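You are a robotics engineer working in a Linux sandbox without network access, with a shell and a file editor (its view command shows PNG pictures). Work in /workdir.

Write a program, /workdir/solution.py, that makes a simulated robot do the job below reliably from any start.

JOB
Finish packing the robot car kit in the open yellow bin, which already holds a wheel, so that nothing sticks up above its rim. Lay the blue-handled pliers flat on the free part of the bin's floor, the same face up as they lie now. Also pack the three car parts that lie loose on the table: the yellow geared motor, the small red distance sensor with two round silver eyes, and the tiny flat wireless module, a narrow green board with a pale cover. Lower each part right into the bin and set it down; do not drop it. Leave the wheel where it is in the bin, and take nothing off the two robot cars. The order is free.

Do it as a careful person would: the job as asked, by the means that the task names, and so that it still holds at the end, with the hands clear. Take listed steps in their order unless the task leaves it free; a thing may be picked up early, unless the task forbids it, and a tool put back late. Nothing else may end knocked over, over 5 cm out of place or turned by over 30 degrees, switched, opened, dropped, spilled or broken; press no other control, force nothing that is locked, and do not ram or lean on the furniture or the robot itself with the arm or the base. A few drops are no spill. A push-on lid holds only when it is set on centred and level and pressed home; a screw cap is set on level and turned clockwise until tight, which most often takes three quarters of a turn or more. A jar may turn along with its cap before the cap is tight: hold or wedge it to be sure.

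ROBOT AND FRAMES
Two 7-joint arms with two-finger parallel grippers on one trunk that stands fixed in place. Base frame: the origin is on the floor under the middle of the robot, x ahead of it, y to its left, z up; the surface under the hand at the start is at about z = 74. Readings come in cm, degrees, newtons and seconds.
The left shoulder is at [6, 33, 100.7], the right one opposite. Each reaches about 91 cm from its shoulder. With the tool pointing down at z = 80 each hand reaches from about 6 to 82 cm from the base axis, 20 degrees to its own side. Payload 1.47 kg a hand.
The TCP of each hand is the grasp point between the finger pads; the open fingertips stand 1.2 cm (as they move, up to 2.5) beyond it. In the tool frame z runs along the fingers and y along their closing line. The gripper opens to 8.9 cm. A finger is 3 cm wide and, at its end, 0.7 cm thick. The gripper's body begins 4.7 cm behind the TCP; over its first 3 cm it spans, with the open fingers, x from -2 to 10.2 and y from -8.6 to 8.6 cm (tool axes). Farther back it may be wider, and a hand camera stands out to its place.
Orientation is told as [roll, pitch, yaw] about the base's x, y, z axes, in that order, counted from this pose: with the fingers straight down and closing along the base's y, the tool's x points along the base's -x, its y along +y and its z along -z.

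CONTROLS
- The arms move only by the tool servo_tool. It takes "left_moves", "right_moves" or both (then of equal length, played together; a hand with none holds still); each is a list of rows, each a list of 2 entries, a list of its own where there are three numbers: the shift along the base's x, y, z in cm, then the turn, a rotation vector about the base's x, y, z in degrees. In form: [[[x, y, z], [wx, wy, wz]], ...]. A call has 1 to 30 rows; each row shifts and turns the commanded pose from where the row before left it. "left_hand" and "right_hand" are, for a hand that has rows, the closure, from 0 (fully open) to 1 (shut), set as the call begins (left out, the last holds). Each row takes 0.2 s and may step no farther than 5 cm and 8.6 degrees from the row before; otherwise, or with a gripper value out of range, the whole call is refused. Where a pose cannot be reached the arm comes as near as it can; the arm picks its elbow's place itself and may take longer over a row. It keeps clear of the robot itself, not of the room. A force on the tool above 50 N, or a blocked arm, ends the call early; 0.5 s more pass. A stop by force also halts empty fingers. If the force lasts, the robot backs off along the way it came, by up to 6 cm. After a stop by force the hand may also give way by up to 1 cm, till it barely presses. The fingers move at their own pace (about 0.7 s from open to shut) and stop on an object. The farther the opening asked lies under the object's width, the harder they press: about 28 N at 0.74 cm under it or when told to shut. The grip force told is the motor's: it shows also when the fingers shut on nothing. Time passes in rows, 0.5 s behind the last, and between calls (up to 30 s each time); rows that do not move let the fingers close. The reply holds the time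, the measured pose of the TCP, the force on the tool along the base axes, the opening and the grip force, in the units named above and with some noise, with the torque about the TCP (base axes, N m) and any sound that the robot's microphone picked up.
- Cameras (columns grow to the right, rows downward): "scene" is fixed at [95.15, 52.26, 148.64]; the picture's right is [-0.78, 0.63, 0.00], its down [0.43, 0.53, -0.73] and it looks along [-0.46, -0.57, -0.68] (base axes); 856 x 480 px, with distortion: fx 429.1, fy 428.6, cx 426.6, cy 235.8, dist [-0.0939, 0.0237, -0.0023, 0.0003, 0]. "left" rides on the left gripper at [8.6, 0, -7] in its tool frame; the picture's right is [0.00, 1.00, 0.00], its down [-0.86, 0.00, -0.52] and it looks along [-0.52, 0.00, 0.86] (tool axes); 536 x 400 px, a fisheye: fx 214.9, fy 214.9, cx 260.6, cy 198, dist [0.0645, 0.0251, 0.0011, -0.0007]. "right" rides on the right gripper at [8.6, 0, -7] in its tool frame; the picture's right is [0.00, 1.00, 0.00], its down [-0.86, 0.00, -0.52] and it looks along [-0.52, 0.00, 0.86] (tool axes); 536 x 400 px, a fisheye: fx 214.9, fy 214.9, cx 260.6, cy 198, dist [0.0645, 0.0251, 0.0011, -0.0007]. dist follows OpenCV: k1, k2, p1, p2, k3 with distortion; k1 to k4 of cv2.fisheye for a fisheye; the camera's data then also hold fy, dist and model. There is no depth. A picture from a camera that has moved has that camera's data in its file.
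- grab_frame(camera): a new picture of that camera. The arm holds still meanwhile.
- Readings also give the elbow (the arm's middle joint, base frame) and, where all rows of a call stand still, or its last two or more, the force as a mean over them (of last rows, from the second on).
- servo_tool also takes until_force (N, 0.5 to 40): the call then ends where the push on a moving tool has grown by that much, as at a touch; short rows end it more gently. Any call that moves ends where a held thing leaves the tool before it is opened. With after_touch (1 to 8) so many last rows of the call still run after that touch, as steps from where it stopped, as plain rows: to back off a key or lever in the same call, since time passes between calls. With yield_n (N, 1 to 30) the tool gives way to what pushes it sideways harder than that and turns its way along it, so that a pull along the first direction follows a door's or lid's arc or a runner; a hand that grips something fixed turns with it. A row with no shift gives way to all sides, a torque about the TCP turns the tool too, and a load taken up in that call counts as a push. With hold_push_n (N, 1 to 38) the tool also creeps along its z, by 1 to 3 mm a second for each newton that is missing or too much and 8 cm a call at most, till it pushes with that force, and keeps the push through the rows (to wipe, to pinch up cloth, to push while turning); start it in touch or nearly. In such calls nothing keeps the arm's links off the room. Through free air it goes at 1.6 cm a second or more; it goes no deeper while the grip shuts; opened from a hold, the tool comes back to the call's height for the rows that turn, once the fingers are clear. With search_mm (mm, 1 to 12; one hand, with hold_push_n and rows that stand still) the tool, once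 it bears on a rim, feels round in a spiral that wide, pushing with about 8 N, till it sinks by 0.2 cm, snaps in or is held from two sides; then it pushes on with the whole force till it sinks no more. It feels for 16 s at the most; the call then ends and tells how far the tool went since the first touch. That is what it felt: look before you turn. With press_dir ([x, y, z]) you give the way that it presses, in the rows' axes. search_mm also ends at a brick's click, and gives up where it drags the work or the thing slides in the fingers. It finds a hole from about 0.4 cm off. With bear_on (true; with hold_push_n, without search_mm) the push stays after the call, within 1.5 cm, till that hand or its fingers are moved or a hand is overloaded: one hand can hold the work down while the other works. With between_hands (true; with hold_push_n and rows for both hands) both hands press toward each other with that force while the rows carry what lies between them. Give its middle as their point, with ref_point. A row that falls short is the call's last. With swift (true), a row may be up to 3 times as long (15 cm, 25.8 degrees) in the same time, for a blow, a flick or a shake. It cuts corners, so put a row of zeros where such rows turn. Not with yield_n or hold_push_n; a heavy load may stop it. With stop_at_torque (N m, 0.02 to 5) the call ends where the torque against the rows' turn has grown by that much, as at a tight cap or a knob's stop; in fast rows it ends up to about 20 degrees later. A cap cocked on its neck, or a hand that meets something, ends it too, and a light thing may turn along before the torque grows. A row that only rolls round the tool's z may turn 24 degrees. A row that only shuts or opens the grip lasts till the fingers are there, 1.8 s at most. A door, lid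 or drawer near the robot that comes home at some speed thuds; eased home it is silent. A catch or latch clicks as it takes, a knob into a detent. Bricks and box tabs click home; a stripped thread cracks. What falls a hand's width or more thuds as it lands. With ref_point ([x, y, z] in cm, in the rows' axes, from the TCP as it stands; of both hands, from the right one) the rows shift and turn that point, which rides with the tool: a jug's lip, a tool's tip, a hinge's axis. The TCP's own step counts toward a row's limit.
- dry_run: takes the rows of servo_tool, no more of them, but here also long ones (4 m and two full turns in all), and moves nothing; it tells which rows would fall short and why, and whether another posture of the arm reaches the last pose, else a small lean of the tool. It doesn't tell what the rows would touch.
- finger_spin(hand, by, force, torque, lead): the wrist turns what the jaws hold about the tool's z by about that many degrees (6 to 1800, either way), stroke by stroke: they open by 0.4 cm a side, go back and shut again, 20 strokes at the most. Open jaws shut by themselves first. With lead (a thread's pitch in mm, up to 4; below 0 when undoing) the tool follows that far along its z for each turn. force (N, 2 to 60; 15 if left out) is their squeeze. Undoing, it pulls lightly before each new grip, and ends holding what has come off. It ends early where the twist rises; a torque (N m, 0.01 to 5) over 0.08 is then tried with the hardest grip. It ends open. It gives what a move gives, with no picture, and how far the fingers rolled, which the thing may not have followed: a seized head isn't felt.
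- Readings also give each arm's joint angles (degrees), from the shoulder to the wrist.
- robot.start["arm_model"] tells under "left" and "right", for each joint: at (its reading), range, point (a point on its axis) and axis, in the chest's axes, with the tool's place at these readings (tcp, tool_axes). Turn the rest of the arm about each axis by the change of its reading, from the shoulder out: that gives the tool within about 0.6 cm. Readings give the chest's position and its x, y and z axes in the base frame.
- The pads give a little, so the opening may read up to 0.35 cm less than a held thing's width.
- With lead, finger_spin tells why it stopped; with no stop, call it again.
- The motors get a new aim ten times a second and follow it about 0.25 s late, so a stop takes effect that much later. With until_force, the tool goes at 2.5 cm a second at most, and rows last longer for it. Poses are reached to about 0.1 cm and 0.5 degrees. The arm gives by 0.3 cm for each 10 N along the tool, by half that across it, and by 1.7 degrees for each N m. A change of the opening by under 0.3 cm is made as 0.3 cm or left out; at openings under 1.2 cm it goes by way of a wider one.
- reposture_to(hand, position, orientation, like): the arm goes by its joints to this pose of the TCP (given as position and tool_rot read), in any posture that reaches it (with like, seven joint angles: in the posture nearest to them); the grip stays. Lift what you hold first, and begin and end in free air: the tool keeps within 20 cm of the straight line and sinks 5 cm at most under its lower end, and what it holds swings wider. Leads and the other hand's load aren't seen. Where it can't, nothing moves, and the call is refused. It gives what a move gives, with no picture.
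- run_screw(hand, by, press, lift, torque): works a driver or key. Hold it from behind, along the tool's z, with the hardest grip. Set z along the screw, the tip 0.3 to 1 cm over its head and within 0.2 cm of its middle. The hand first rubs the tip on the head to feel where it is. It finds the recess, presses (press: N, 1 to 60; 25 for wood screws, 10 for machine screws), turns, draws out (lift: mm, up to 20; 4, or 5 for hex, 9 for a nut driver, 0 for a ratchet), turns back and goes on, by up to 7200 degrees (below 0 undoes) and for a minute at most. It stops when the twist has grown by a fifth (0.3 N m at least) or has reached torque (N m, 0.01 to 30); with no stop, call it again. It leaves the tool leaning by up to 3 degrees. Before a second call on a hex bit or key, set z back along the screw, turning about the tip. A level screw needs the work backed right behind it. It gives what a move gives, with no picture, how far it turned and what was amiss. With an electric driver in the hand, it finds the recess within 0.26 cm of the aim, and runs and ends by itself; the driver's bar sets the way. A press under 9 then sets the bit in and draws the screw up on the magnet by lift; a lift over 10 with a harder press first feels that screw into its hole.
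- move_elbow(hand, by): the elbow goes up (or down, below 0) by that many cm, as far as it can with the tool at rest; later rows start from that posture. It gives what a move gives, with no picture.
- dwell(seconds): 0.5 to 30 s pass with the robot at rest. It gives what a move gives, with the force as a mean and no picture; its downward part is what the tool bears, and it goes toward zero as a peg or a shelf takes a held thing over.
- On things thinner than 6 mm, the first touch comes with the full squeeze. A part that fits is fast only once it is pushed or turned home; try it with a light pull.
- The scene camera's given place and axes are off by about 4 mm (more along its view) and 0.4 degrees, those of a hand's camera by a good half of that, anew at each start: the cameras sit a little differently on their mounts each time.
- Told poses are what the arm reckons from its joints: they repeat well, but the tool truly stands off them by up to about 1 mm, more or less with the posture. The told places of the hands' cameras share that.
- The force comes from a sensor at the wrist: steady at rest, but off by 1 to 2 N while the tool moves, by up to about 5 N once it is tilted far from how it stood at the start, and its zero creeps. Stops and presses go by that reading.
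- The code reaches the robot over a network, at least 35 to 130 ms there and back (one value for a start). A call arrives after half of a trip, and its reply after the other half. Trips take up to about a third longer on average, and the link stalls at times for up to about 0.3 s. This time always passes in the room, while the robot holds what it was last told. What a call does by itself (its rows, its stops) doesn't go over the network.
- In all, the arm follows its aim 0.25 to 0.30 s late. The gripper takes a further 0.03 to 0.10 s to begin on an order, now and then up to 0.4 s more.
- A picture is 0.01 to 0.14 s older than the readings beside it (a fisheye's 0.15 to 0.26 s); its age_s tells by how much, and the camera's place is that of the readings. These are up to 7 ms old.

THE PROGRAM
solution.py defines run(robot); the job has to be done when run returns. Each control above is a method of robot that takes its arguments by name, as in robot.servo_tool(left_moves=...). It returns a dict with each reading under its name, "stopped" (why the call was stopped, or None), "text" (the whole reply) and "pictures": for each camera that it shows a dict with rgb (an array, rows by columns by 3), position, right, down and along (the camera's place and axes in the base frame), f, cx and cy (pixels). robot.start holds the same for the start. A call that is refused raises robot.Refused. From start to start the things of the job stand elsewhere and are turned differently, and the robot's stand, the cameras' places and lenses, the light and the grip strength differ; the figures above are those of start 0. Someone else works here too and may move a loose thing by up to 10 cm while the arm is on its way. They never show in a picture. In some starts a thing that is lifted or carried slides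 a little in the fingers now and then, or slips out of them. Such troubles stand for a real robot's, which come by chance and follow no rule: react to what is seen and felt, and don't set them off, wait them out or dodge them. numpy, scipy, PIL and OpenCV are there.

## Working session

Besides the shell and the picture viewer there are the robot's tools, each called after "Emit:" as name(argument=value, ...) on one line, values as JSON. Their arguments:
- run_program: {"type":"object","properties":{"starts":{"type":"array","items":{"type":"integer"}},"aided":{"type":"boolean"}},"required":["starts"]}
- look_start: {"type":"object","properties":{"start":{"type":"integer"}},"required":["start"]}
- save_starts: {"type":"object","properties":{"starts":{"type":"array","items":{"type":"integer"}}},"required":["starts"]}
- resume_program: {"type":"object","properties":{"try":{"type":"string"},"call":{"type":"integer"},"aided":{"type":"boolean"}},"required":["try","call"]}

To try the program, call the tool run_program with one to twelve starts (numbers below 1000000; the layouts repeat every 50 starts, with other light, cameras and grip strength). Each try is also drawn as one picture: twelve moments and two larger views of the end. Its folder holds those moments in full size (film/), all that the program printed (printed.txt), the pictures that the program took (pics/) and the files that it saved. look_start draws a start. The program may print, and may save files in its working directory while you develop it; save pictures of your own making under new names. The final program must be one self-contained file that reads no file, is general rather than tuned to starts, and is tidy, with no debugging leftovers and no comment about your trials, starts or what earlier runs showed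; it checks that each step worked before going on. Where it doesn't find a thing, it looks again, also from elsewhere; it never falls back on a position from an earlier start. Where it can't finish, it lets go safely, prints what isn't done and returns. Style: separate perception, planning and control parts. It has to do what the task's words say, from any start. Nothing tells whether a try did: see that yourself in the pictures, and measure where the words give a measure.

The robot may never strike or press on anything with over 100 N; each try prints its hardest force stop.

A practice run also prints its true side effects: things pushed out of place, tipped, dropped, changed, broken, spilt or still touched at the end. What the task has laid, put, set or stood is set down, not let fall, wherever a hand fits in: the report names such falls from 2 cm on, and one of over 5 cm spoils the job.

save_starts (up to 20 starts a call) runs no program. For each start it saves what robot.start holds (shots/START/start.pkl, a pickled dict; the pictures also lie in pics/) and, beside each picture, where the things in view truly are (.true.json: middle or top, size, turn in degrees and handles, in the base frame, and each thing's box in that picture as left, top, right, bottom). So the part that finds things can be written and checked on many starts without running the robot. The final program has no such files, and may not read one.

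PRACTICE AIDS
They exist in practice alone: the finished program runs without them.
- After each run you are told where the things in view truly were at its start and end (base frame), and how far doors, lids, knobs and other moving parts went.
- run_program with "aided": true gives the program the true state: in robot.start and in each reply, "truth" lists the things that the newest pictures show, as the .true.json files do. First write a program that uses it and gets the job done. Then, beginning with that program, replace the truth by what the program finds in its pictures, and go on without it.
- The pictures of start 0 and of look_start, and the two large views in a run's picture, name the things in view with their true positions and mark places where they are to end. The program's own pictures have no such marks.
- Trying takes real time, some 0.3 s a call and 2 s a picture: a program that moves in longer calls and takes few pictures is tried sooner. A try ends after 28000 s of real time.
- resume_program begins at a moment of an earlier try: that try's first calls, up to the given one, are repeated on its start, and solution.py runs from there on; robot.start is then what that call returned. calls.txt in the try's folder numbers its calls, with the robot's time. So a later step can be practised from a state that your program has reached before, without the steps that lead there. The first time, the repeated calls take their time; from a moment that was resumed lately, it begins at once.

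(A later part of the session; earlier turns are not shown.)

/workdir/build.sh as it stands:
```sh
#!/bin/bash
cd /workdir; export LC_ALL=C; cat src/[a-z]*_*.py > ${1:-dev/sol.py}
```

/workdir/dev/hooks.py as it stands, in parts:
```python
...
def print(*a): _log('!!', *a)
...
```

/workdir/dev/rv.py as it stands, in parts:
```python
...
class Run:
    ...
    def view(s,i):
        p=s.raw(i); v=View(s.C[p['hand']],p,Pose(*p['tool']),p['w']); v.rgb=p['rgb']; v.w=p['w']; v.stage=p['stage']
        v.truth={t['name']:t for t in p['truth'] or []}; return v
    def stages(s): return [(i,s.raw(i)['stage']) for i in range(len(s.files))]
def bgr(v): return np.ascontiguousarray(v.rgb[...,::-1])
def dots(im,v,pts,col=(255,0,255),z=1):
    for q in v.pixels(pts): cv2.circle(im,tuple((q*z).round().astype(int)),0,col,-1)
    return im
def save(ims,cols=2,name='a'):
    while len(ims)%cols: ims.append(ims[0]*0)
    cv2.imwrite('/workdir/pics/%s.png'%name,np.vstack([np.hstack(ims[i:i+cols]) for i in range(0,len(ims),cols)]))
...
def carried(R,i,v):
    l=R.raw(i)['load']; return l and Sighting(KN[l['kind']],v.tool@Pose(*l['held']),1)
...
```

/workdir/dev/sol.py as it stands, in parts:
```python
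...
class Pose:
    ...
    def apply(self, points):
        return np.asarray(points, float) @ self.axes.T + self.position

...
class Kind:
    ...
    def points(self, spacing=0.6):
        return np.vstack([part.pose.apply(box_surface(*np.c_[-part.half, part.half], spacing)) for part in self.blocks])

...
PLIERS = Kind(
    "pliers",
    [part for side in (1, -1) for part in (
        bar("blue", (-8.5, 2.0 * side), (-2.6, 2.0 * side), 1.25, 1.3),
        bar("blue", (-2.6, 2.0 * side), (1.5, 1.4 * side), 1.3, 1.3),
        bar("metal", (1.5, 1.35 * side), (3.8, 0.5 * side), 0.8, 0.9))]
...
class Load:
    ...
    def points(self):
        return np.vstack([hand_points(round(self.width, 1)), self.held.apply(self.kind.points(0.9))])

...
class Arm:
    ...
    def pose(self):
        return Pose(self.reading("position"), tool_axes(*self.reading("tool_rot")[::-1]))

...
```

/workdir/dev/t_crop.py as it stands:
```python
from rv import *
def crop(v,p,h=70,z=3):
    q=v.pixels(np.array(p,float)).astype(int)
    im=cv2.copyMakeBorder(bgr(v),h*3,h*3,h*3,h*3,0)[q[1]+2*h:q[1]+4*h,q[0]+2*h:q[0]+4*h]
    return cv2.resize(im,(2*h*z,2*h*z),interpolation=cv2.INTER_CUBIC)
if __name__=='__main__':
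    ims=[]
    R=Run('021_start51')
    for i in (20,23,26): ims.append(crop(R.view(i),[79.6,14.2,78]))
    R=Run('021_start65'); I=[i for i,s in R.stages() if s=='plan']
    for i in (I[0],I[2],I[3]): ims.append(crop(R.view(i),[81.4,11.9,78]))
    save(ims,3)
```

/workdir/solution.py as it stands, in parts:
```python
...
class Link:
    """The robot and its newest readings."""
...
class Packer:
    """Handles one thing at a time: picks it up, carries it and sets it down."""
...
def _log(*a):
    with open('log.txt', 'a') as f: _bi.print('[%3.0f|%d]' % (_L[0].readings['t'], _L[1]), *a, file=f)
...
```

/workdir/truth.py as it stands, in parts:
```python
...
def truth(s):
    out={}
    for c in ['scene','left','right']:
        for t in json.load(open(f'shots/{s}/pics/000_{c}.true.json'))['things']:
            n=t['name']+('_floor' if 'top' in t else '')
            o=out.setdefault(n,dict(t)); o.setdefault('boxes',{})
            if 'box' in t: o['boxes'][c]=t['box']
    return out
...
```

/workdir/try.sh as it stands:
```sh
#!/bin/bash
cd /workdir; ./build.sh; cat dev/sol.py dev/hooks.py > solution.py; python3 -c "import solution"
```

Emit:
run_program(starts=[103,105,106,107,110,112,114,115,116,117,118,119], aided=true)

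```text
start 103: the program ran to its end; ended at 382 s after 157 calls; force stops 0; side effects: none; picture: runs/030_start103/film.png
truly, at the start (base frame, cm): pliers middle [66.7, 7.3, 74.8], turned -179.0 degrees; parts bin top [46.0, 5.0, 74.4], turned 0.0 degrees; wireless module middle [75.2, 22.2, 74.3], turned -4.0 degrees; parts bin middle [46.0, 5.0, 80.2], turned 0.0 degrees; geared motor middle [57.7, -22.3, 75.1], turned -178.0 degrees; distance sensor middle [83.2, 9.4, 74.9], turned 1.0 degrees; spare wheel middle [49.4, 10.5, 75.6], turned -90.0 degrees; empty tape core middle [63.5, -20.5, 74.9], turned -90.0 degrees
truly, at the end (base frame, cm): pliers middle [42.5, 3.5, 75.2], turned -84.0 degrees; parts bin top [46.0, 5.0, 74.4], turned 0.0 degrees; wireless module middle [50.0, -2.9, 74.7], turned -167.0 degrees; parts bin middle [46.0, 5.0, 80.2], turned 0.0 degrees; geared motor middle [49.4, 3.9, 75.5], turned 138.0 degrees; distance sensor middle [46.6, -2.9, 75.1], turned -105.0 degrees; kitchen scale tare button middle [42.4, 63.5, 75.9], slid to -0.0 (shut 0.0, open 0.2)
truly, parts that move: kitchen scale tare button slides from 0 (shut) to 2 (open) mm: -0 at the start, -0 to -0 on the way, -0 at the end; tester plunger slides from 0 (shut) to 8 (open) mm: -0 at the start, -0 to -0 on the way, -0 at the end; test wheel turns from 0 (shut) to 360 (open) degrees: -0 at the start, -0 to -0 on the way, -0 at the end; upload button slides from 0 (shut) to 1 (open) mm: -0 at the start, -0 to -0 on the way, -0 at the end; drive wheel turns from 0 (shut) to 360 (open) degrees: -0 at the start, -0 to -0 on the way, -0 at the end

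start 105: the program ran to its end; ended at 409 s after 161 calls; force stops 0; side effects: none; picture: runs/030_start105/film.png
truly, at the start (base frame, cm): pliers middle [63.9, 10.1, 74.8], turned -14.0 degrees; parts bin top [46.0, 10.0, 74.4], turned 0.0 degrees; wireless module middle [81.8, 17.3, 74.3], turned 130.0 degrees; parts bin middle [46.0, 10.0, 80.2], turned 0.0 degrees; geared motor middle [47.2, -36.6, 75.1], turned -145.0 degrees; distance sensor middle [79.6, 1.6, 74.9], turned -83.0 degrees; spare wheel middle [49.4, 15.5, 75.6], turned -90.0 degrees
truly, at the end (base frame, cm): pliers middle [42.5, 8.3, 75.2], turned -83.0 degrees; parts bin top [46.0, 10.0, 74.4], turned 0.0 degrees; wireless module middle [49.0, 1.9, 74.7], turned 158.0 degrees; parts bin middle [46.0, 10.0, 80.2], turned 0.0 degrees; geared motor middle [49.4, 9.2, 75.5], turned 138.0 degrees; distance sensor middle [49.5, 2.8, 75.6], turned -43.0 degrees
truly, parts that move: kitchen scale tare button slides from 0 (shut) to 2 (open) mm: -0 at the start, -0 to -0 on the way, -0 at the end; tester plunger slides from 0 (shut) to 8 (open) mm: -0 at the start, -0 to -0 on the way, -0 at the end; test wheel turns from 0 (shut) to 360 (open) degrees: -0 at the start, -0 to -0 on the way, -0 at the end; voltage dial turns from 0 (shut) to 270 (open) degrees: 0 at the start, 0 to 0 on the way, 0 at the end; supply switch turns from -12 (shut) to 12 (open) degrees: -12 at the start, -12 to -12 on the way, -12 at the end; upload button slides from 0 (shut) to 1 (open) mm: -0 at the start, -0 to -0 on the way, -0 at the end; caster wheel turns from 0 (shut) to 360 (open) degrees: 2.8 at the start, 2.8 to 2.8 on the way, 2.8 at the end; drive wheel turns from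 0 (shut) to 360 (open) degrees: -0 at the start, -0 to -0 on the way, -0 at the end

start 106: the program ran to its end; ended at 381 s after 160 calls; force stops 0; side effects: none; picture: runs/030_start106/film.png
truly, at the start (base frame, cm): pliers middle [61.9, 12.7, 74.8], turned 163.0 degrees; parts bin top [41.0, 15.0, 74.4], turned 0.0 degrees; wireless module middle [83.6, 5.0, 74.3], turned 94.0 degrees; parts bin middle [41.0, 15.0, 80.2], turned 0.0 degrees; geared motor middle [43.3, -24.2, 75.1], turned 122.0 degrees; distance sensor middle [75.0, 14.9, 74.9], turned -47.0 degrees; spare wheel middle [44.4, 20.5, 75.6], turned -90.0 degrees; marker pen middle [58.0, 31.0, 74.9], turned -70.0 degrees; empty tape core middle [58.5, -10.5, 74.9], turned -90.0 degrees; tester plunger middle [62.5, -17.3, 75.9], slid to -0.0 (shut 0.0, open 0.8)
truly, at the end (base frame, cm): pliers middle [38.9, 13.4, 75.2], turned 85.0 degrees; parts bin top [41.0, 15.0, 74.4], turned 0.0 degrees; wireless module middle [43.5, 8.5, 74.7], turned 73.0 degrees; parts bin middle [41.0, 15.0, 80.2], turned 0.0 degrees; geared motor middle [44.4, 14.7, 75.5], turned 85.0 degrees; distance sensor middle [43.7, 11.0, 75.5], turned -4.0 degrees; sponge middle [48.5, -59.0, 75.6]
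truly, parts that move: tester plunger slides from 0 (shut) to 8 (open) mm: -0 at the start, -0 to -0 on the way, -0 at the end; test wheel turns from 0 (shut) to 360 (open) degrees: -0 at the start, -0 to -0 on the way, -0 at the end; voltage dial turns from 0 (shut) to 270 (open) degrees: 0 at the start, 0 to 0 on the way, 0 at the end; supply switch turns from -12 (shut) to 12 (open) degrees: -12 at the start, -12 to -12 on the way, -12 at the end; drive wheel turns from 0 (shut) to 360 (open) degrees: -0 at the start, -0 to -0 on the way, -0 at the end; caster wheel turns from 0 (shut) to 360 (open) degrees: 2.8 at the start, 2.8 to 2.8 on the way, 2.8 at the end

start 107: the program ran to its end; ended at 737 s after 334 calls; force stops 0; side effects: none; picture: runs/030_start107/film.png
truly, at the start (base frame, cm): pliers middle [54.6, 12.1, 74.8], turned -1.0 degrees; parts bin top [31.0, 15.0, 74.4], turned 0.0 degrees; wireless module middle [75.8, 18.4, 74.3], turned 10.0 degrees; parts bin middle [31.0, 15.0, 80.2], turned 0.0 degrees; geared motor middle [35.1, -17.1, 75.1], turned -50.0 degrees; distance sensor middle [61.5, -14.4, 74.9], turned -67.0 degrees; spare wheel middle [34.4, 20.5, 75.6], turned -90.0 degrees; marker pen middle [48.0, 31.0, 74.9], turned -70.0 degrees; empty tape core middle [48.5, -10.5, 74.9], turned -90.0 degrees; tester plunger middle [52.5, -17.3, 75.9], slid to -0.0 (shut 0.0, open 0.8); insulating tape middle [54.0, -4.0, 74.9], turned -90.0 degrees; battery tester middle [52.5, -21.5, 75.3], turned -90.0 degrees; cross screwdriver middle [47.5, 48.0, 75.5], turned -78.0 degrees
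truly, at the end (base frame, cm): pliers middle [28.9, 13.9, 75.2], turned 84.0 degrees; parts bin top [31.0, 15.0, 74.4], turned 0.0 degrees; wireless module middle [34.3, 6.9, 74.7], turned 21.0 degrees; parts bin middle [31.0, 15.0, 80.2], turned 0.0 degrees; geared motor middle [34.4, 14.0, 75.5], turned 139.0 degrees; distance sensor middle [34.6, 8.2, 75.5], turned 3.0 degrees; sponge middle [38.5, -59.0, 75.6]; cross screwdriver middle [47.5, 48.0, 75.5], turned -78.0 degrees; alkaline battery middle [50.5, -45.4, 75.1], turned 0.0 degrees; rechargeable battery middle [50.5, -40.0, 75.1], turned 0.0 degrees; alkaline battery middle [51.1, -42.7, 75.1], turned 0.0 degrees; blue battery tray middle [50.5, -40.0, 75.1], turned -90.0 degrees; rechargeable battery middle [51.1, -37.3, 75.1], turned 0.0 degrees; spare wheel middle [34.4, 20.5, 75.6], turned -90.0 degrees; rechargeable battery middle [50.5, -34.6, 75.1], turned 0.0 degrees; marker pen middle [48.0, 31.0, 74.9], turned -70.0 degrees
truly, parts that move: tester plunger slides from 0 (shut) to 8 (open) mm: -0 at the start, -0 to -0 on the way, -0 at the end; test wheel turns from 0 (shut) to 360 (open) degrees: -0 at the start, -0 to -0 on the way, -0 at the end; voltage dial turns from 0 (shut) to 270 (open) degrees: 0 at the start, 0 to 0 on the way, 0 at the end; supply switch turns from -12 (shut) to 12 (open) degrees: -12 at the start, -12 to -12 on the way, -12 at the end; station switch turns from -12 (shut) to 12 (open) degrees: -12 at the start, -12 to -12 on the way, -12 at the end; temperature dial turns from 0 (shut) to 270 (open) degrees: 0 at the start, 0 to 0 on the way, 0 at the end; run button slides from 0 (shut) to 2 (open) mm: -0 at the start, -0 to -0 on the way, -0 at the end; upload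 button slides from 0 (shut) to 1 (open) mm: -0 at the start, -0 to -0 on the way, -0 at the end

start 110: the program ran to its end; ended at 431 s after 173 calls; force stops 0; side effects: none; picture: runs/030_start110/film.png
truly, at the start (base frame, cm): pliers middle [63.6, 8.6, 74.8], turned -1.0 degrees; parts bin top [41.0, 10.0, 74.4], turned 0.0 degrees; wireless module middle [71.7, 35.2, 74.3], turned 126.0 degrees; parts bin middle [41.0, 10.0, 80.2], turned 0.0 degrees; geared motor middle [35.9, -11.8, 75.1], turned -144.0 degrees; distance sensor middle [72.7, -11.5, 74.9], turned 26.0 degrees; spare wheel middle [44.4, 15.5, 75.6], turned -90.0 degrees; marker pen middle [58.0, 26.0, 74.9], turned -70.0 degrees; cross screwdriver middle [57.5, 43.0, 75.5], turned -78.0 degrees; empty tape core middle [58.5, -15.5, 74.9], turned -90.0 degrees
truly, at the end (base frame, cm): pliers middle [37.3, 8.4, 75.2], turned -85.0 degrees; parts bin top [41.0, 10.0, 74.4], turned 0.0 degrees; wireless module middle [44.4, 1.9, 74.7], turned -159.0 degrees; parts bin middle [41.0, 10.0, 80.2], turned 0.0 degrees; geared motor middle [44.1, 9.4, 75.5], turned 90.0 degrees; distance sensor middle [44.4, 5.7, 75.3], turned 177.0 degrees; kitchen scale tare button middle [37.4, 68.5, 75.9], slid to -0.0 (shut 0.0, open 0.2); sponge middle [48.5, -64.0, 75.6]
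truly, parts that move: kitchen scale tare button slides from 0 (shut) to 2 (open) mm: -0 at the start, -0 to -0 on the way, -0 at the end; tester plunger slides from 0 (shut) to 8 (open) mm: -0 at the start, -0 to -0 on the way, -0 at the end; test wheel turns from 0 (shut) to 360 (open) degrees: -0 at the start, -0 to -0 on the way, -0 at the end; voltage dial turns from 0 (shut) to 270 (open) degrees: 0 at the start, 0 to 0 on the way, 0 at the end; supply switch turns from -12 (shut) to 12 (open) degrees: -12 at the start, -12 to -12 on the way, -12 at the end; upload button slides from 0 (shut) to 1 (open) mm: -0 at the start, -0 to -0 on the way, -0 at the end; drive wheel turns from 0 (shut) to 360 (open) degrees: -0 at the start, -0 to -0 on the way, -0 at the end

start 112: the program ran to its end; ended at 468 s after 200 calls; force stops 0; side effects: none; picture: runs/030_start112/film.png
truly, at the start (base frame, cm): pliers middle [60.4, 4.9, 74.8], turned -174.0 degrees; parts bin top [41.0, 15.0, 74.4], turned 0.0 degrees; wireless module middle [84.4, 26.0, 74.3], turned -148.0 degrees; parts bin middle [41.0, 15.0, 80.2], turned 0.0 degrees; geared motor middle [37.4, -13.1, 75.1], turned -88.0 degrees; distance sensor middle [76.8, 13.4, 74.9], turned -51.0 degrees; spare wheel middle [44.4, 20.5, 75.6], turned -90.0 degrees; empty tape core middle [58.5, -10.5, 74.9], turned -90.0 degrees
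truly, at the end (base frame, cm): pliers middle [38.8, 13.6, 75.2], turned 85.0 degrees; parts bin top [41.0, 15.0, 74.4], turned 0.0 degrees; wireless module middle [43.8, 6.6, 74.7], turned 152.0 degrees; parts bin middle [41.0, 15.0, 80.2], turned 0.0 degrees; geared motor middle [44.0, 13.7, 75.5], turned -91.0 degrees; distance sensor middle [43.3, 9.2, 75.3], turned -18.0 degrees; sponge middle [48.5, -59.0, 75.6]
truly, parts that move: tester plunger slides from 0 (shut) to 8 (open) mm: -0 at the start, -0 to -0 on the way, -0 at the end; test wheel turns from 0 (shut) to 360 (open) degrees: -0 at the start, -0 to -0 on the way, -0 at the end; voltage dial turns from 0 (shut) to 270 (open) degrees: 0 at the start, 0 to 0 on the way, 0 at the end; supply switch turns from -12 (shut) to 12 (open) degrees: -12 at the start, -12 to -12 on the way, -12 at the end; upload button slides from 0 (shut) to 1 (open) mm: -0 at the start, -0 to -0 on the way, -0 at the end; drive wheel turns from 0 (shut) to 360 (open) degrees: -0 at the start, -0 to -0 on the way, -0 at the end

start 114: the program ran to its end; ended at 399 s after 157 calls; force stops 0; side effects: none; picture: runs/030_start114/film.png
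truly, at the start (base frame, cm): pliers middle [60.4, 6.3, 74.8], turned 102.0 degrees; parts bin top [46.0, 10.0, 74.4], turned 0.0 degrees; wireless module middle [79.3, 6.7, 74.3], turned -118.0 degrees; parts bin middle [46.0, 10.0, 80.2], turned 0.0 degrees; geared motor middle [57.5, -26.0, 75.1], turned -161.0 degrees; distance sensor middle [78.4, -21.3, 74.9], turned -119.0 degrees; spare wheel middle [49.4, 15.5, 75.6], turned -90.0 degrees
truly, at the end (base frame, cm): pliers middle [43.8, 8.4, 75.2], turned 86.0 degrees; parts bin top [46.0, 10.0, 74.4], turned 0.0 degrees; wireless module middle [49.1, 2.5, 74.7], turned 164.0 degrees; parts bin middle [46.0, 10.0, 80.2], turned 0.0 degrees; geared motor middle [49.1, 9.8, 75.5], turned -89.0 degrees; kitchen scale tare button middle [42.4, 68.5, 75.9], slid to -0.0 (shut 0.0, open 0.2)
truly, parts that move: kitchen scale tare button slides from 0 (shut) to 2 (open) mm: -0 at the start, -0 to -0 on the way, -0 at the end; tester plunger slides from 0 (shut) to 8 (open) mm: -0 at the start, -0 to -0 on the way, -0 at the end; test wheel turns from 0 (shut) to 360 (open) degrees: -0 at the start, -0 to -0 on the way, -0 at the end; voltage dial turns from 0 (shut) to 270 (open) degrees: 0 at the start, 0 to 0 on the way, 0 at the end; supply switch turns from -12 (shut) to 12 (open) degrees: -12 at the start, -12 to -12 on the way, -12 at the end; drive wheel turns from 0 (shut) to 360 (open) degrees: -0 at the start, -0 to -0 on the way, -0 at the end

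start 115: the program ran to its end; ended at 648 s after 277 calls; force stops 0; side effects: stand tipped; stand on the floor; car a was pushed out of place; stand was pushed out of place; jumper was pushed out of place; jumper was pushed out of place; picture: runs/030_start115/film.png
truly, at the start (base frame, cm): pliers middle [52.2, 9.1, 74.8], turned -49.0 degrees; parts bin top [31.0, 15.0, 74.4], turned 0.0 degrees; wireless module middle [81.4, 11.9, 74.3], turned 153.0 degrees; parts bin middle [31.0, 15.0, 80.2], turned 0.0 degrees; geared motor middle [29.4, -20.4, 75.1], turned -42.0 degrees; distance sensor middle [62.3, -4.3, 74.9], turned 109.0 degrees; spare wheel middle [34.4, 20.5, 75.6], turned -90.0 degrees; empty tape core middle [48.5, -10.5, 74.9], turned -90.0 degrees; tester plunger middle [52.5, -17.3, 75.9], slid to -0.0 (shut 0.0, open 0.8); marker pen middle [48.0, 31.0, 74.9], turned -70.0 degrees; insulating tape middle [54.0, -4.0, 74.9], turned -90.0 degrees; battery tester middle [52.5, -21.5, 75.3], turned -90.0 degrees; rechargeable battery middle [50.5, -34.6, 75.1], turned 0.0 degrees; jumper wire middle [77.1, -7.5, 86.1]; cross screwdriver middle [47.5, 48.0, 75.5], turned -78.0 degrees
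truly, at the end (base frame, cm): pliers middle [27.3, 13.4, 75.2], turned -85.0 degrees; parts bin top [31.0, 15.0, 74.4], turned 0.0 degrees; wireless module middle [34.0, 6.8, 74.7], turned 151.0 degrees; parts bin middle [31.0, 15.0, 80.2], turned 0.0 degrees; geared motor middle [34.4, 14.0, 75.5], turned 138.0 degrees; distance sensor middle [32.5, 8.6, 75.5], turned 87.0 degrees; sponge middle [38.5, -59.0, 75.6]; cross screwdriver middle [47.5, 48.0, 75.5], turned -78.0 degrees; alkaline battery middle [50.5, -45.4, 75.1], turned 0.0 degrees; rechargeable battery middle [50.5, -40.0, 75.1], turned 0.0 degrees; alkaline battery middle [51.1, -42.7, 75.1], turned 0.0 degrees; blue battery tray middle [50.5, -40.0, 75.1], turned -90.0 degrees; rechargeable battery middle [51.1, -37.3, 75.1], turned 0.0 degrees; spare wheel middle [34.4, 20.5, 75.6], turned -90.0 degrees; rechargeable battery middle [50.5, -34.6, 75.1], turned 0.0 degrees; marker pen middle [48.0, 31.0, 74.9], turned -70.0 degrees
truly, parts that move: tester plunger slides from 0 (shut) to 8 (open) mm: -0 at the start, -0 to -0 on the way, -0 at the end; test wheel turns from 0 (shut) to 360 (open) degrees: -0 at the start, -0 to -0 on the way, -0 at the end; voltage dial turns from 0 (shut) to 270 (open) degrees: 0 at the start, 0 to 0 on the way, 0 at the end; supply switch turns from -12 (shut) to 12 (open) degrees: -12 at the start, -12 to -12 on the way, -12 at the end; station switch turns from -12 (shut) to 12 (open) degrees: -12 at the start, -12 to -12 on the way, -12 at the end; temperature dial turns from 0 (shut) to 270 (open) degrees: 0 at the start, 0 to 0 on the way, 0 at the end; run button slides from 0 (shut) to 2 (open) mm: -0 at the start, -0 to -0 on the way, -0 at the end;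 caster fork turns from 0 (shut) to 360 (open) degrees: 0 at the start, 0 to 45.3 on the way, 16.7 at the end

start 116: the program ran to its end; ended at 644 s after 294 calls; force stops 0; side effects: none; picture: runs/030_start116/film.png
truly, at the start (base frame, cm): pliers middle [66.1, 10.3, 74.8], turned -95.0 degrees; parts bin top [41.0, 5.0, 74.4], turned 0.0 degrees; wireless module middle [74.7, -2.2, 74.3], turned -111.0 degrees; parts bin middle [41.0, 5.0, 80.2], turned 0.0 degrees; geared motor middle [36.8, -13.2, 75.1], turned 4.0 degrees; distance sensor middle [78.5, 3.7, 74.9], turned 88.0 degrees; spare wheel middle [44.4, 10.5, 75.6], turned -90.0 degrees; marker pen middle [58.0, 21.0, 74.9], turned -70.0 degrees; cross screwdriver middle [57.5, 38.0, 75.5], turned -78.0 degrees; empty tape core middle [58.5, -20.5, 74.9], turned -90.0 degrees
truly, at the end (base frame, cm): pliers middle [37.1, 3.5, 75.2], turned -85.0 degrees; parts bin middle [41.0, 5.1, 80.2], turned 0.0 degrees; distance sensor middle [41.6, -2.8, 75.4], turned -55.0 degrees
truly, parts that move: kitchen scale tare button slides from 0 (shut) to 2 (open) mm: -0 at the start, -0 to -0 on the way, -0 at the end; tester plunger slides from 0 (shut) to 8 (open) mm: -0 at the start, -0 to -0 on the way, -0 at the end; test wheel turns from 0 (shut) to 360 (open) degrees: -0 at the start, -0 to -0 on the way, -0 at the end; drive wheel turns from 0 (shut) to 360 (open) degrees: -0 at the start, -0 to -0 on the way, -0 at the end; upload button slides from 0 (shut) to 1 (open) mm: -0 at the start, -0 to -0 on the way, -0 at the end; caster fork turns from 0 (shut) to 360 (open) degrees: -0.3 at the start, -0.3 to -0.3 on the way, -0.3 at the end; caster wheel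 turns from 0 (shut) to 360 (open) degrees: 2.8 at the start, 2.8 to 2.8 on the way, 2.8 at the end

start 117: the program ran to its end; ended at 394 s after 152 calls; force stops 0; side effects: none; picture: runs/030_start117/film.png
truly, at the start (base frame, cm): pliers middle [70.7, 17.8, 74.8], turned -90.0 degrees; parts bin top [46.0, 15.0, 74.4], turned 0.0 degrees; wireless module middle [82.1, 12.3, 74.3], turned -88.0 degrees; parts bin middle [46.0, 15.0, 80.2], turned 0.0 degrees; geared motor middle [42.4, -2.2, 75.1], turned -125.0 degrees; distance sensor middle [77.1, 16.7, 74.9], turned 76.0 degrees
truly, at the end (base frame, cm): pliers middle [43.9, 13.3, 75.2], turned 85.0 degrees; parts bin top [46.0, 15.0, 74.4], turned 0.0 degrees; wireless module middle [49.2, 7.6, 74.7], turned -71.0 degrees; parts bin middle [46.0, 15.0, 80.2], turned 0.0 degrees; geared motor middle [49.1, 14.4, 75.5], turned 90.0 degrees; distance sensor middle [49.7, 10.0, 75.5], turned -9.0 degrees
truly, parts that move: tester plunger slides from 0 (shut) to 8 (open) mm: -0 at the start, -0 to -0 on the way, -0 at the end; test wheel turns from 0 (shut) to 360 (open) degrees: -0 at the start, -0 to -0 on the way, -0 at the end; voltage dial turns from 0 (shut) to 270 (open) degrees: 0 at the start, 0 to 0 on the way, 0 at the end; supply switch turns from -12 (shut) to 12 (open) degrees: -12 at the start, -12 to -12 on the way, -12 at the end; drive wheel turns from 0 (shut) to 360 (open) degrees: -0 at the start, -0 to -0 on the way, -0 at the end; upload button slides from 0 (shut) to 1 (open) mm: -0 at the start, -0 to -0 on the way, -0 at the end; caster wheel turns from 0 (shut) to 360 (open) degrees: 2.8 at the start, 2.8 to 2.8 on the way, 2.8 at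 the end

start 118: the program ran to its end; ended at 399 s after 158 calls; force stops 0; side effects: none; picture: runs/030_start118/film.png
truly, at the start (base frame, cm): pliers middle [67.3, 13.3, 74.8], turned 79.0 degrees; parts bin top [46.0, 15.0, 74.4], turned 0.0 degrees; wireless module middle [86.2, 6.6, 74.3], turned -101.0 degrees; parts bin middle [46.0, 15.0, 80.2], turned 0.0 degrees; geared motor middle [43.8, -4.7, 75.1], turned -121.0 degrees; distance sensor middle [78.1, 11.3, 74.9], turned 18.0 degrees; spare wheel middle [49.4, 20.5, 75.6], turned -90.0 degrees
truly, at the end (base frame, cm): pliers middle [42.0, 13.2, 75.2], turned -85.0 degrees; parts bin top [46.0, 15.0, 74.4], turned 0.0 degrees; wireless module middle [48.4, 8.5, 74.7], turned -119.0 degrees; parts bin middle [46.0, 15.0, 80.2], turned 0.0 degrees; geared motor middle [49.3, 14.5, 75.5], turned 90.0 degrees; distance sensor middle [48.1, 10.5, 75.5], turned -4.0 degrees
truly, parts that move: tester plunger slides from 0 (shut) to 8 (open) mm: -0 at the start, -0 to -0 on the way, -0 at the end; test wheel turns from 0 (shut) to 360 (open) degrees: -0 at the start, -0 to -0 on the way, -0 at the end; voltage dial turns from 0 (shut) to 270 (open) degrees: 0 at the start, 0 to 0 on the way, 0 at the end; supply switch turns from -12 (shut) to 12 (open) degrees: -12 at the start, -12 to -12 on the way, -12 at the end; drive wheel turns from 0 (shut) to 360 (open) degrees: -0 at the start, -0 to -0 on the way, -0 at the end; caster fork turns from 0 (shut) to 360 (open) degrees: -0.3 at the start, -0.3 to -0.3 on the way, -0.3 at the end; caster wheel turns from 0 (shut) to 360 (open) degrees: 2.8 at the start, 2.8 to 2.8 on the way, 2.8 at the end

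start 119: the program ran to its end; ended at 354 s after 143 calls; force stops 0; side effects: none; picture: runs/030_start119/film.png
truly, at the start (base frame, cm): pliers middle [58.5, 0.3, 74.8], turned 157.0 degrees; parts bin top [41.0, 5.0, 74.4], turned 0.0 degrees; wireless module middle [71.8, 23.2, 74.3], turned -71.0 degrees; parts bin middle [41.0, 5.0, 80.2], turned 0.0 degrees; geared motor middle [41.4, -40.2, 75.1], turned -106.0 degrees; distance sensor middle [73.5, -6.4, 74.9], turned 36.0 degrees; spare wheel middle [44.4, 10.5, 75.6], turned -90.0 degrees; empty tape core middle [58.5, -20.5, 74.9], turned -90.0 degrees
truly, at the end (base frame, cm): pliers middle [38.9, 4.3, 75.2], turned 84.0 degrees; parts bin top [41.0, 5.0, 74.4], turned 0.0 degrees; wireless module middle [44.3, -3.1, 74.7], turned -159.0 degrees; parts bin middle [41.0, 5.0, 80.2], turned 0.0 degrees; geared motor middle [44.4, 4.2, 75.5], turned -137.0 degrees; distance sensor middle [43.5, -0.6, 75.3], turned -18.0 degrees; kitchen scale tare button middle [37.4, 63.5, 75.9], slid to -0.0 (shut 0.0, open 0.2)
truly, parts that move: kitchen scale tare button slides from 0 (shut) to 2 (open) mm: -0 at the start, -0 to -0 on the way, -0 at the end; tester plunger slides from 0 (shut) to 8 (open) mm: -0 at the start, -0 to -0 on the way, -0 at the end; test wheel turns from 0 (shut) to 360 (open) degrees: -0 at the start, -0 to -0 on the way, -0 at the end; voltage dial turns from 0 (shut) to 270 (open) degrees: 0 at the start, 0 to 0 on the way, 0 at the end; upload button slides from 0 (shut) to 1 (open) mm: -0 at the start, -0 to -0 on the way, -0 at the end; drive wheel turns from 0 (shut) to 360 (open) degrees: -0 at the start, -0 to -0 on the way, -0 at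 the end; caster fork turns from 0 (shut) to 360 (open) degrees: 0 at the start, 0 to 0 on the way, 0 at the end
```

```bash
cd /workdir; dev/lg.sh 030 | grep -v "^  \(gear\|dist\) . w[0-9.]* s[-0-9]* t[-0-9]* l[-0-9]* st[0-9.]*$" | cut -c1-330
```

```text
== 030_start103 [382|157]
  wire l w1.6 s0 t0 l0 st0.00 c#12:0.83 low-0.15 ok:True
  plie l w1.44 s0 t0 l0 st0.00 c#15:0.93 low-0.06 ok:True
  gear r w1.83 s0 t20 l0 st1.00 c#18:0.87 low-0.03 ok:True
  dist l w1.6 s0 t40 l0 st1.58 c#26:0.83 low-0.01 ok:True !! Everything is packed.
== 030_start105 [409|161]
  wire l w1.6 s0 t30 l0 st1.53 c#18:0.86 low-0.12 ok:True
  plie l w1.44 s0 t0 l0 st0.00 c#21:0.91 low-0.07 ok:True
  gear r w1.83 s0 t20 l0 st0.32 c#24:0.87 low-0.05 ok:True
  dist l w1.6 s0 t10 l-20 st0.75 c#27:0.80 HELD(#28 w 1.41 err [-0.55  0.31  0.02] -1 tilt 15/16) low-0.16 ok:True !! Everything is packed.
== 030_start106 [381|160]
  wire l w3.8 s0 t48 l0 st3.49 c#17:0.70 HELD(#18 w 3.94 err [-0.3   0.2  -0.02] -12 tilt 18/18) low-0.12 ok:True
  plie l w1.44 s0 t-10 l0 st0.08 c#20:0.87 low-0.08 ok:True
  gear r w1.83 s0 t0 l0 st0.00 c#23:0.80 low0.02 ok:True
  dist l w1.6 s0 t10 l0 st0.08 c#26:0.83 low-0.11 ok:True !! Everything is packed.
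== 030_start107 [737|334]
  dist r w1.6 s0 t10 l0 st0.35 search #12-33 0.67 [76.12 18.46] c#46:0.88 !! RAKE tilt 7 course 10 side -1 len 15 swing 60 to [64.5 27.4] !! car moved 0.0/0.0 low0.03 search #49-51 0.75 [65.71 27.56]
  wire l w1.6 s0 t10 l0 st0.31 c#52:0.80 low-0.22 ok:True search #55-57 0.90 [61.56 20.23]
  plie l w1.44 s0 t10 l0 st0.08 c#58:0.91 low-0.07 ok:True
  gear l w1.83 s0 t20 l0 st0.32 c#61:0.87 low-0.04 ok:True
  dist r w1.6 s0 t10 l0 st0.35 c#64:0.85 low-0.06 ok:True !! Everything is packed.
== 030_start110 [431|173]
  wire l w1.6 s0 t10 l0 st0.83 c#15:0.89 low-0.16 ok:True
  plie l w1.44 s0 t10 l0 st0.08 c#18:0.91 low-0.01 ok:True
  gear r w1.83 s0 t10 l0 st0.08 c#21:0.81 <the fingers closed to 0.0 cm in pinch @109> search #22-24 0.82 [ 41.63 -18.01]
  gear r w1.83 s0 t0 l0 st0.00 c#25:0.81 low0.02 ok:True
  dist r w1.6 s0 t0 l0 st0.19 c#28:0.75 low-0.26 ok:True !! Everything is packed.
== 030_start112 [468|200]
  wire l w1.6 s-42 t48 l0 st5.76 c#24:0.76 HELD(#25 w 1.64 err [-0.46  0.13  0.16] -12 tilt 17/18) low0.16 ok:True
  plie l w1.44 s0 t-10 l0 st0.30 c#30:0.89 low-0.09 ok:True
  gear r w1.83 s0 t0 l0 st0.00 c#33:0.87 low0.22 ok:True
  dist l w1.6 s0 t10 l0 st0.37 c#36:0.84 low-0.13 ok:True !! Everything is packed.
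== 030_start114 [399|157]
  wire r w1.6 s0 t40 l0 st1.28 c#18:0.87 low-0.18 ok:True
  plie r w1.44 s0 t10 l0 st0.18 c#21:0.91 low-0.00 ok:True
  gear r w1.83 s0 t10 l0 st0.44 c#24:0.83 low-0.01 ok:True
  dist r w1.6 s0 t10 l0 st0.19 c#27:0.86 low-0.13 ok:True !! Everything is packed.
== 030_start115 [648|277]
  dist r w1.6 s0 t10 l0 st0.46 c#22:0.92 !! RAKE tilt 23 course 0 side 1 len 15 swing 60 to [71.   1.5] HELD(#23 w 1.39 err [ 0.14 -0.01 -0.76] 2 tilt 13/11) !! car moved 7.0/1.3 HELD(#24 w 1.39 err [ 0.08 -0.01 -0.72] 2 tilt 12/11) low1.01 search #25-27 0.77 [81.71 12.05]
  wire l w1.6 s30 t30 l0 st4.86 c#39:0.87 low-0.12 ok:True search #42-44 0.91 [58.88  9.44]
  plie l w1.44 s0 t10 l0 st0.08 c#45:0.93 low-0.09 ok:True
  gear r w1.83 s0 t20 l0 st0.32 c#48:0.90 low-0.01 ok:True
  dist r w1.6 s0 t10 l0 st0.45 c#51:0.79 low-0.24 ok:True !! Everything is packed.
== 030_start116 [644|294]
  wire r w1.6 s0 t10 l0 st0.68 c#12:0.90 low-0.17 ok:True
  plie l w1.44 s0 t10 l0 st0.08 c#15:0.92 low-0.12 ok:True
  gear r w1.83 s0 t0 l10 st0.58 c#18:0.80 <the fingers closed to 0.0 cm in pinch @101> search #19-21 0.69 [ 35.53 -21.64]
  gear r w1.83 s0 t10 l0 st0.08 <the hand has no room there in close_in @119>
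  gear r w1.83 s0 t20 l10 st0.91 c#29:0.85 low-0.14 ok:True
  dist l w1.6 s0 t0 l20 st0.77 c#32:0.88 STOP@175(servo_tool stopped in row 2 (left hand): the held thing left the tool; the commanded pose is now the meas) <the fingers closed to 0.0 cm in pinch @175> search #33-41 0.79 [79.41  3.86]
  dist l w1.6 s0 t0 l-20 st0.93 c#42:0.87 <the fingers closed to 0.2 cm in pinch @216> search #43-51 0.80 [80.37  3.83]
  dist r w1.6 s0 t30 l20 st1.58 c#58:0.89 low-0.18 ok:True !! Everything is packed.
== 030_start117 [394|152]
  wire l w3.8 s0 t20 l0 st1.12 c#15:0.88 low-0.11 ok:True
  plie l w1.44 s0 t-10 l0 st0.08 c#18:0.89 low-0.07 ok:True
  gear l w1.83 s0 t10 l10 st0.75 c#21:0.83 low-0.20 ok:True
  dist l w1.6 s0 t10 l10 st0.41 c#24:0.83 low-0.13 ok:True !! Everything is packed.
== 030_start118 [399|158]
  wire l w3.8 s0 t40 l0 st2.59 c#17:0.84 low-0.12 ok:True
  plie l w1.44 s0 t10 l0 st0.08 c#20:0.92 low-0.07 ok:True
  gear l w1.83 s0 t10 l0 st0.20 c#23:0.84 low0.01 ok:True
  dist l w1.6 s0 t20 l0 st0.32 c#26:0.81 low-0.35 ok:True !! Everything is packed.
== 030_start119 [353|143]
  wire l w1.6 s0 t10 l0 st0.08 c#12:0.87 low-0.22 ok:True
  plie l w1.44 s0 t10 l0 st0.08 c#15:0.85 low-0.07 ok:True
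  gear r w1.83 s0 t20 l10 st0.65 c#18:0.86 low0.25 ok:True
  dist r w1.6 s0 t10 l0 st0.08 c#21:0.84 low-0.09 ok:True !! Everything is packed.
```

```bash
cd /workdir; grep -n -A12 "close_in #22" runs/030_start115/log.txt | cut -c1-200; grep -A12 "close_in #22" runs/028_start65/log.txt | head -0; grep -B3 -A6 "RAKE" runs/028_start65/log.txt | cut -c1-200; cd dev; python - <<'E'
from rv import *
R=Run('030_start115'); ims=[]
for i in (22,23,24,25):
    v=R.view(i); im=bgr(v); c=carried(R,i,v)
    if c: dots(im,v,c.pose.apply(PLIERS.points(0.9)))
    print(i,v.truth.get('pliers'))
    ims.append(im)
save(ims,2)
E
```

```text
4:[180|83] close_in #22 0.92 err [ 0.04 -0.06  0.  ] -0 tilt 1/0
5-[193|89] pinch w 1.39 held [ 2.18 -1.6   3.81]
6-[193|90] !! RAKE tilt 23 course 0 side 1 len 15 swing 60 to [71.   1.5]
7-[198|91] carry w 1.39 q [ 29.  31.  -8. 109. -31.  26.  51.] elbow z 123
8-[199|93]   held #23 w 1.39 err [ 0.14 -0.01 -0.76] 2 tilt 13/11
9-[199|93] measure_load err [ 0.03  0.14 -0.76] 2 tilt 13/11
10-[224|101] !! car moved 7.0/1.3
11-[226|103]   held #24 w 1.39 err [ 0.08 -0.01 -0.72] 2 tilt 12/11
12-[236|106] carry w 1.39 q [ 12.  18.  17. 141.  23. -12. -44.] elbow z 127
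13-[242|109] lower True early 1.01 at [23.07 -4.08  3.11] [130.  30. -11.] F [ 0.1 -0.2 -2.4] w 1.35
14-[244|111] put_on_table 
15-[244|111] let_go 
16-[257|122] search #25-27 0.77 [81.71 12.05]
[ 44|38] plan distan right site [0.  0.  1.6] flip 1 skew 0 tilt 10 lean 0 play 1.0 strain 0.46 cost 0.98 lvl 0.4 -> [ 3.5 -4. ] [180.  10.   5.]
[158|78] close_in #21 0.92 err [ 0.12 -0.01  0.  ] -0 tilt 1/0
[170|84] pinch w 1.40 held [1.22 1.59 4.46]
[170|85] !! RAKE tilt 40 course 20 side -1 len 15 swing 60 to [67.9 18.1]
[177|86] carry w 1.40 q [ 69.  46. -44. 113.   1.   0.  62.] elbow z 118
[178|88]   held #22 w 1.40 err [0.02 0.17 0.07] -0 tilt 11/12
[178|88] measure_load err [0.02 0.05 0.07] 1 tilt 11/12
[201|95] !! car moved 0.0/0.0
[202|97]   held #23 w 1.40 err [ 0.06  0.   -0.11] 1 tilt 8/11
[211|99] carry w 1.40 q [  50.   18.  -39.  138.  104.   47. -127.] elbow z 127
22 {'name': 'pliers', 'centre': [52.2, 9.1, 74.8], 'size': [17.3, 4.0, 1.6], 'yaw': -49.0, 'tilt': 1, 'foot_top_z': [73.8, 75.7], 'handles': [[50.1, 12.7, 74.7]]}
23 {'name': 'pliers', 'centre': [67.2, 14.5, 79.1], 'size': [17.3, 4.0, 1.6], 'yaw': -2.0, 'tilt': 13, 'foot_top_z': [76.6, 81.7], 'handles': [[63.2, 15.4, 78.5]]}
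24 {'name': 'pliers', 'centre': [68.3, 12.9, 78.3], 'size': [17.3, 4.0, 1.6], 'yaw': -62.0, 'tilt': 12, 'foot_top_z': [75.8, 80.7], 'handles': [[67.0, 16.8, 77.7]]}
25 {'name': 'pliers', 'centre': [58.1, 9.1, 74.8], 'size': [17.3, 4.0, 1.6], 'yaw': -49.0, 'tilt': 1, 'foot_top_z': [73.8, 75.7], 'handles': [[56.0, 12.7, 74.7]]}
```

View /workdir/pics/a.png

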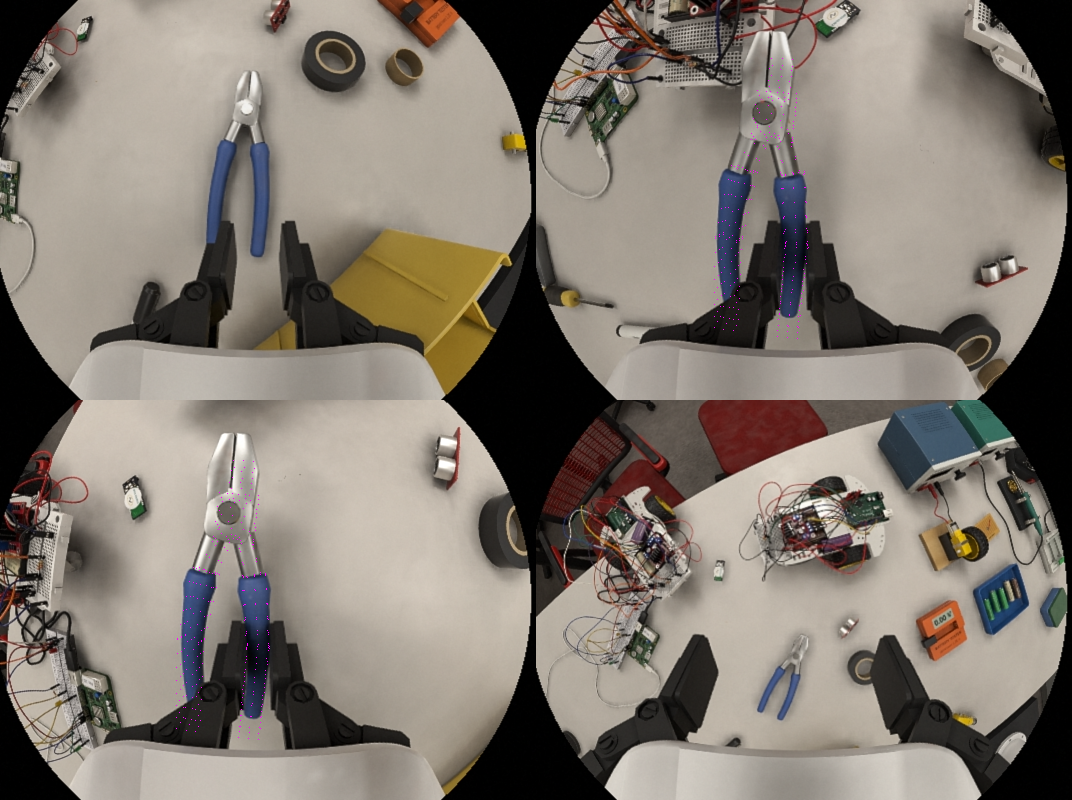

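```bash
cd /workdir; ls runs/030_start115/film; sed -n '90,104p' runs/030_start115/calls.txt | cut -c1-220; cd dev; python - <<'E'
from rv import *
from t_crop import crop
R=Run('030_start115'); ims=[]; S=R.stages(); print([(i,s[:4]) for i,s in S[11:26]])
for i in (14,17,18,19,20,21):
    v=R.view(i); ims.append(crop(v,[81.4,14,75.5],100,2))
save(ims,3)
E
```

```text
00_0s.png
01_25s.png
02_42s.png
03_102s.png
04_135s.png
05_193s.png
06_224s.png
07_294s.png
08_354s.png
09_456s.png
10_547s.png
11_648s.png
90 193.3 s grab_frame
91 198.3 s servo_tool
92 199.4 s dwell
93 199.5 s grab_frame
94 200.5 s servo_tool
95 204.4 s servo_tool
96 205.9 s dwell
97 212.5 s servo_tool
98 219.2 s servo_tool
99 223.3 s servo_tool
100 224.3 s servo_tool
101 224.4 s grab_frame
102 225.5 s dwell
103 225.6 s grab_frame
104 230.9 s servo_tool
[(11, 'surv'), (12, 'plan'), (13, 'plan'), (14, 'plan'), (15, 'plan'), (16, 'plan'), (17, 'plan'), (18, 'plan'), (19, 'plan'), (20, 'plan'), (21, 'plan'), (22, 'clos'), (23, 'meas'), (24, ''), (25, 'sear')]
```

View /workdir/pics/a.png

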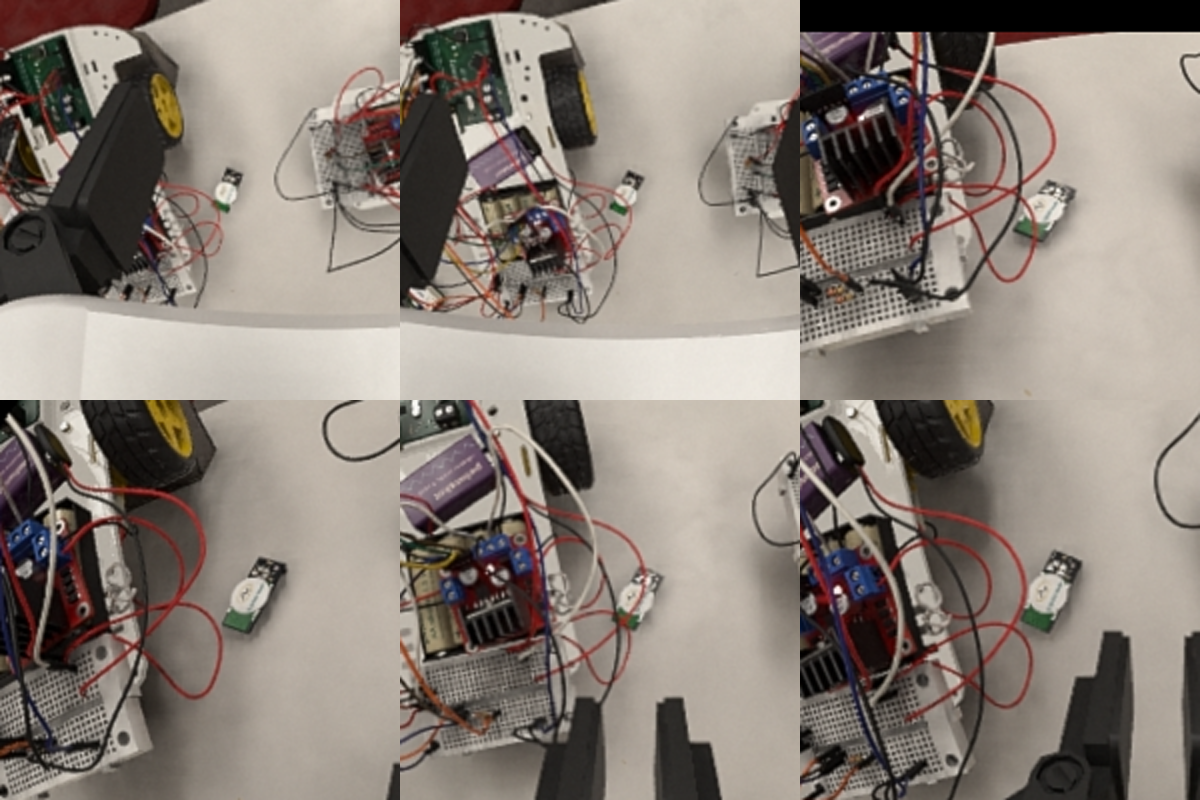

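```bash
cd /workdir; grep -h "lower" runs/030_start11[457]/log.txt | sed 's/.*early/early/' | cut -c1-100 | head -14; ./try.sh; cat >> solution.py <<'E'
_c2 = Link.call
def _vcall(self, control, **k):
    r = _c2(self, control, **k)
    if 'pinch' in _STAGE or _V[0]:
        _V[0] = 1; R = self.readings
        _log('   ', control, k.get('until_force', ''), len(k.get('left_moves', [])), R['left_position'], R['left_tool_rot'], 'F', R['left_force'], 'T', R['left_ft_torque'], R['left_grip_width'], R['left_grip_force'], (r or '')[:60], [ (t['centre'], t['tilt']) for t in R.get('truth') or [] if t['name'] == 'pliers'], R['text'][R['text'].find('sound'):][:60] if 'sound' in R['text'] else '')
    return r
_V = [0]
Link.call = _vcall
_lg = Packer.let_go
def _lg2(s, *a):
    _lg(s, *a); raise SystemExit
Packer.let_go = _lg2
E
```

```text
early -0.18 at [ 3.25 -7.25  3.9 ] [160.  30.  15.] F [-0.2  0.3  0.5] w 1.60
early -0.00 at [-0.75 -4.    3.38] [-90.  10. -10.] F [ 0.4  0.2 -1.9] w 1.52
early -0.01 at [ 3.5  -0.75  3.43] [-180.   10.   -5.] F [-0.3 -0.2 -0.2] w 1.84
early -0.13 at [ 3.5  -3.75  3.6 ] [-180.   10.    0.] F [ 0.  -0.3  0.4] w 1.40
early 1.01 at [23.07 -4.08  3.11] [130.  30. -11.] F [ 0.1 -0.2 -2.4] w 1.35
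early -0.12 at [ 2.5  -6.75  3.64] [150.  30.  15.] F [ 0.7 -0.2  0.3] w 1.65
early -0.09 at [-0.75  0.75  3.38] [90. 10. 10.] F [ 0.2 -0.2 -1.8] w 1.55
early -0.01 at [ 2.5  -1.75  3.64] [-130.   25.    5.] F [ 0.5 -0.2  0.5] w 1.85
early -0.24 at [ 1.   -6.    3.64] [ 90.  15. -10.] F [0.5 0.2 0.5] w 1.55
early -0.11 at [ 3.75 -6.25  3.87] [-170.   15.   20.] F [ 0.4 -0.1  1.4] w 3.80
early -0.07 at [-0.75 -4.    3.38] [ 90. -10.  10.] F [-0.2  0.3 -1.8] w 1.52
early -0.20 at [ 2.5  -0.75  3.79] [-180.   10.   -5.] F [0.4 0.4 0.1] w 1.85
early -0.13 at [ 3.25 -4.    4.1 ] [-180.   10.   20.] F [0.4 0.5 0.5] w 1.48
```

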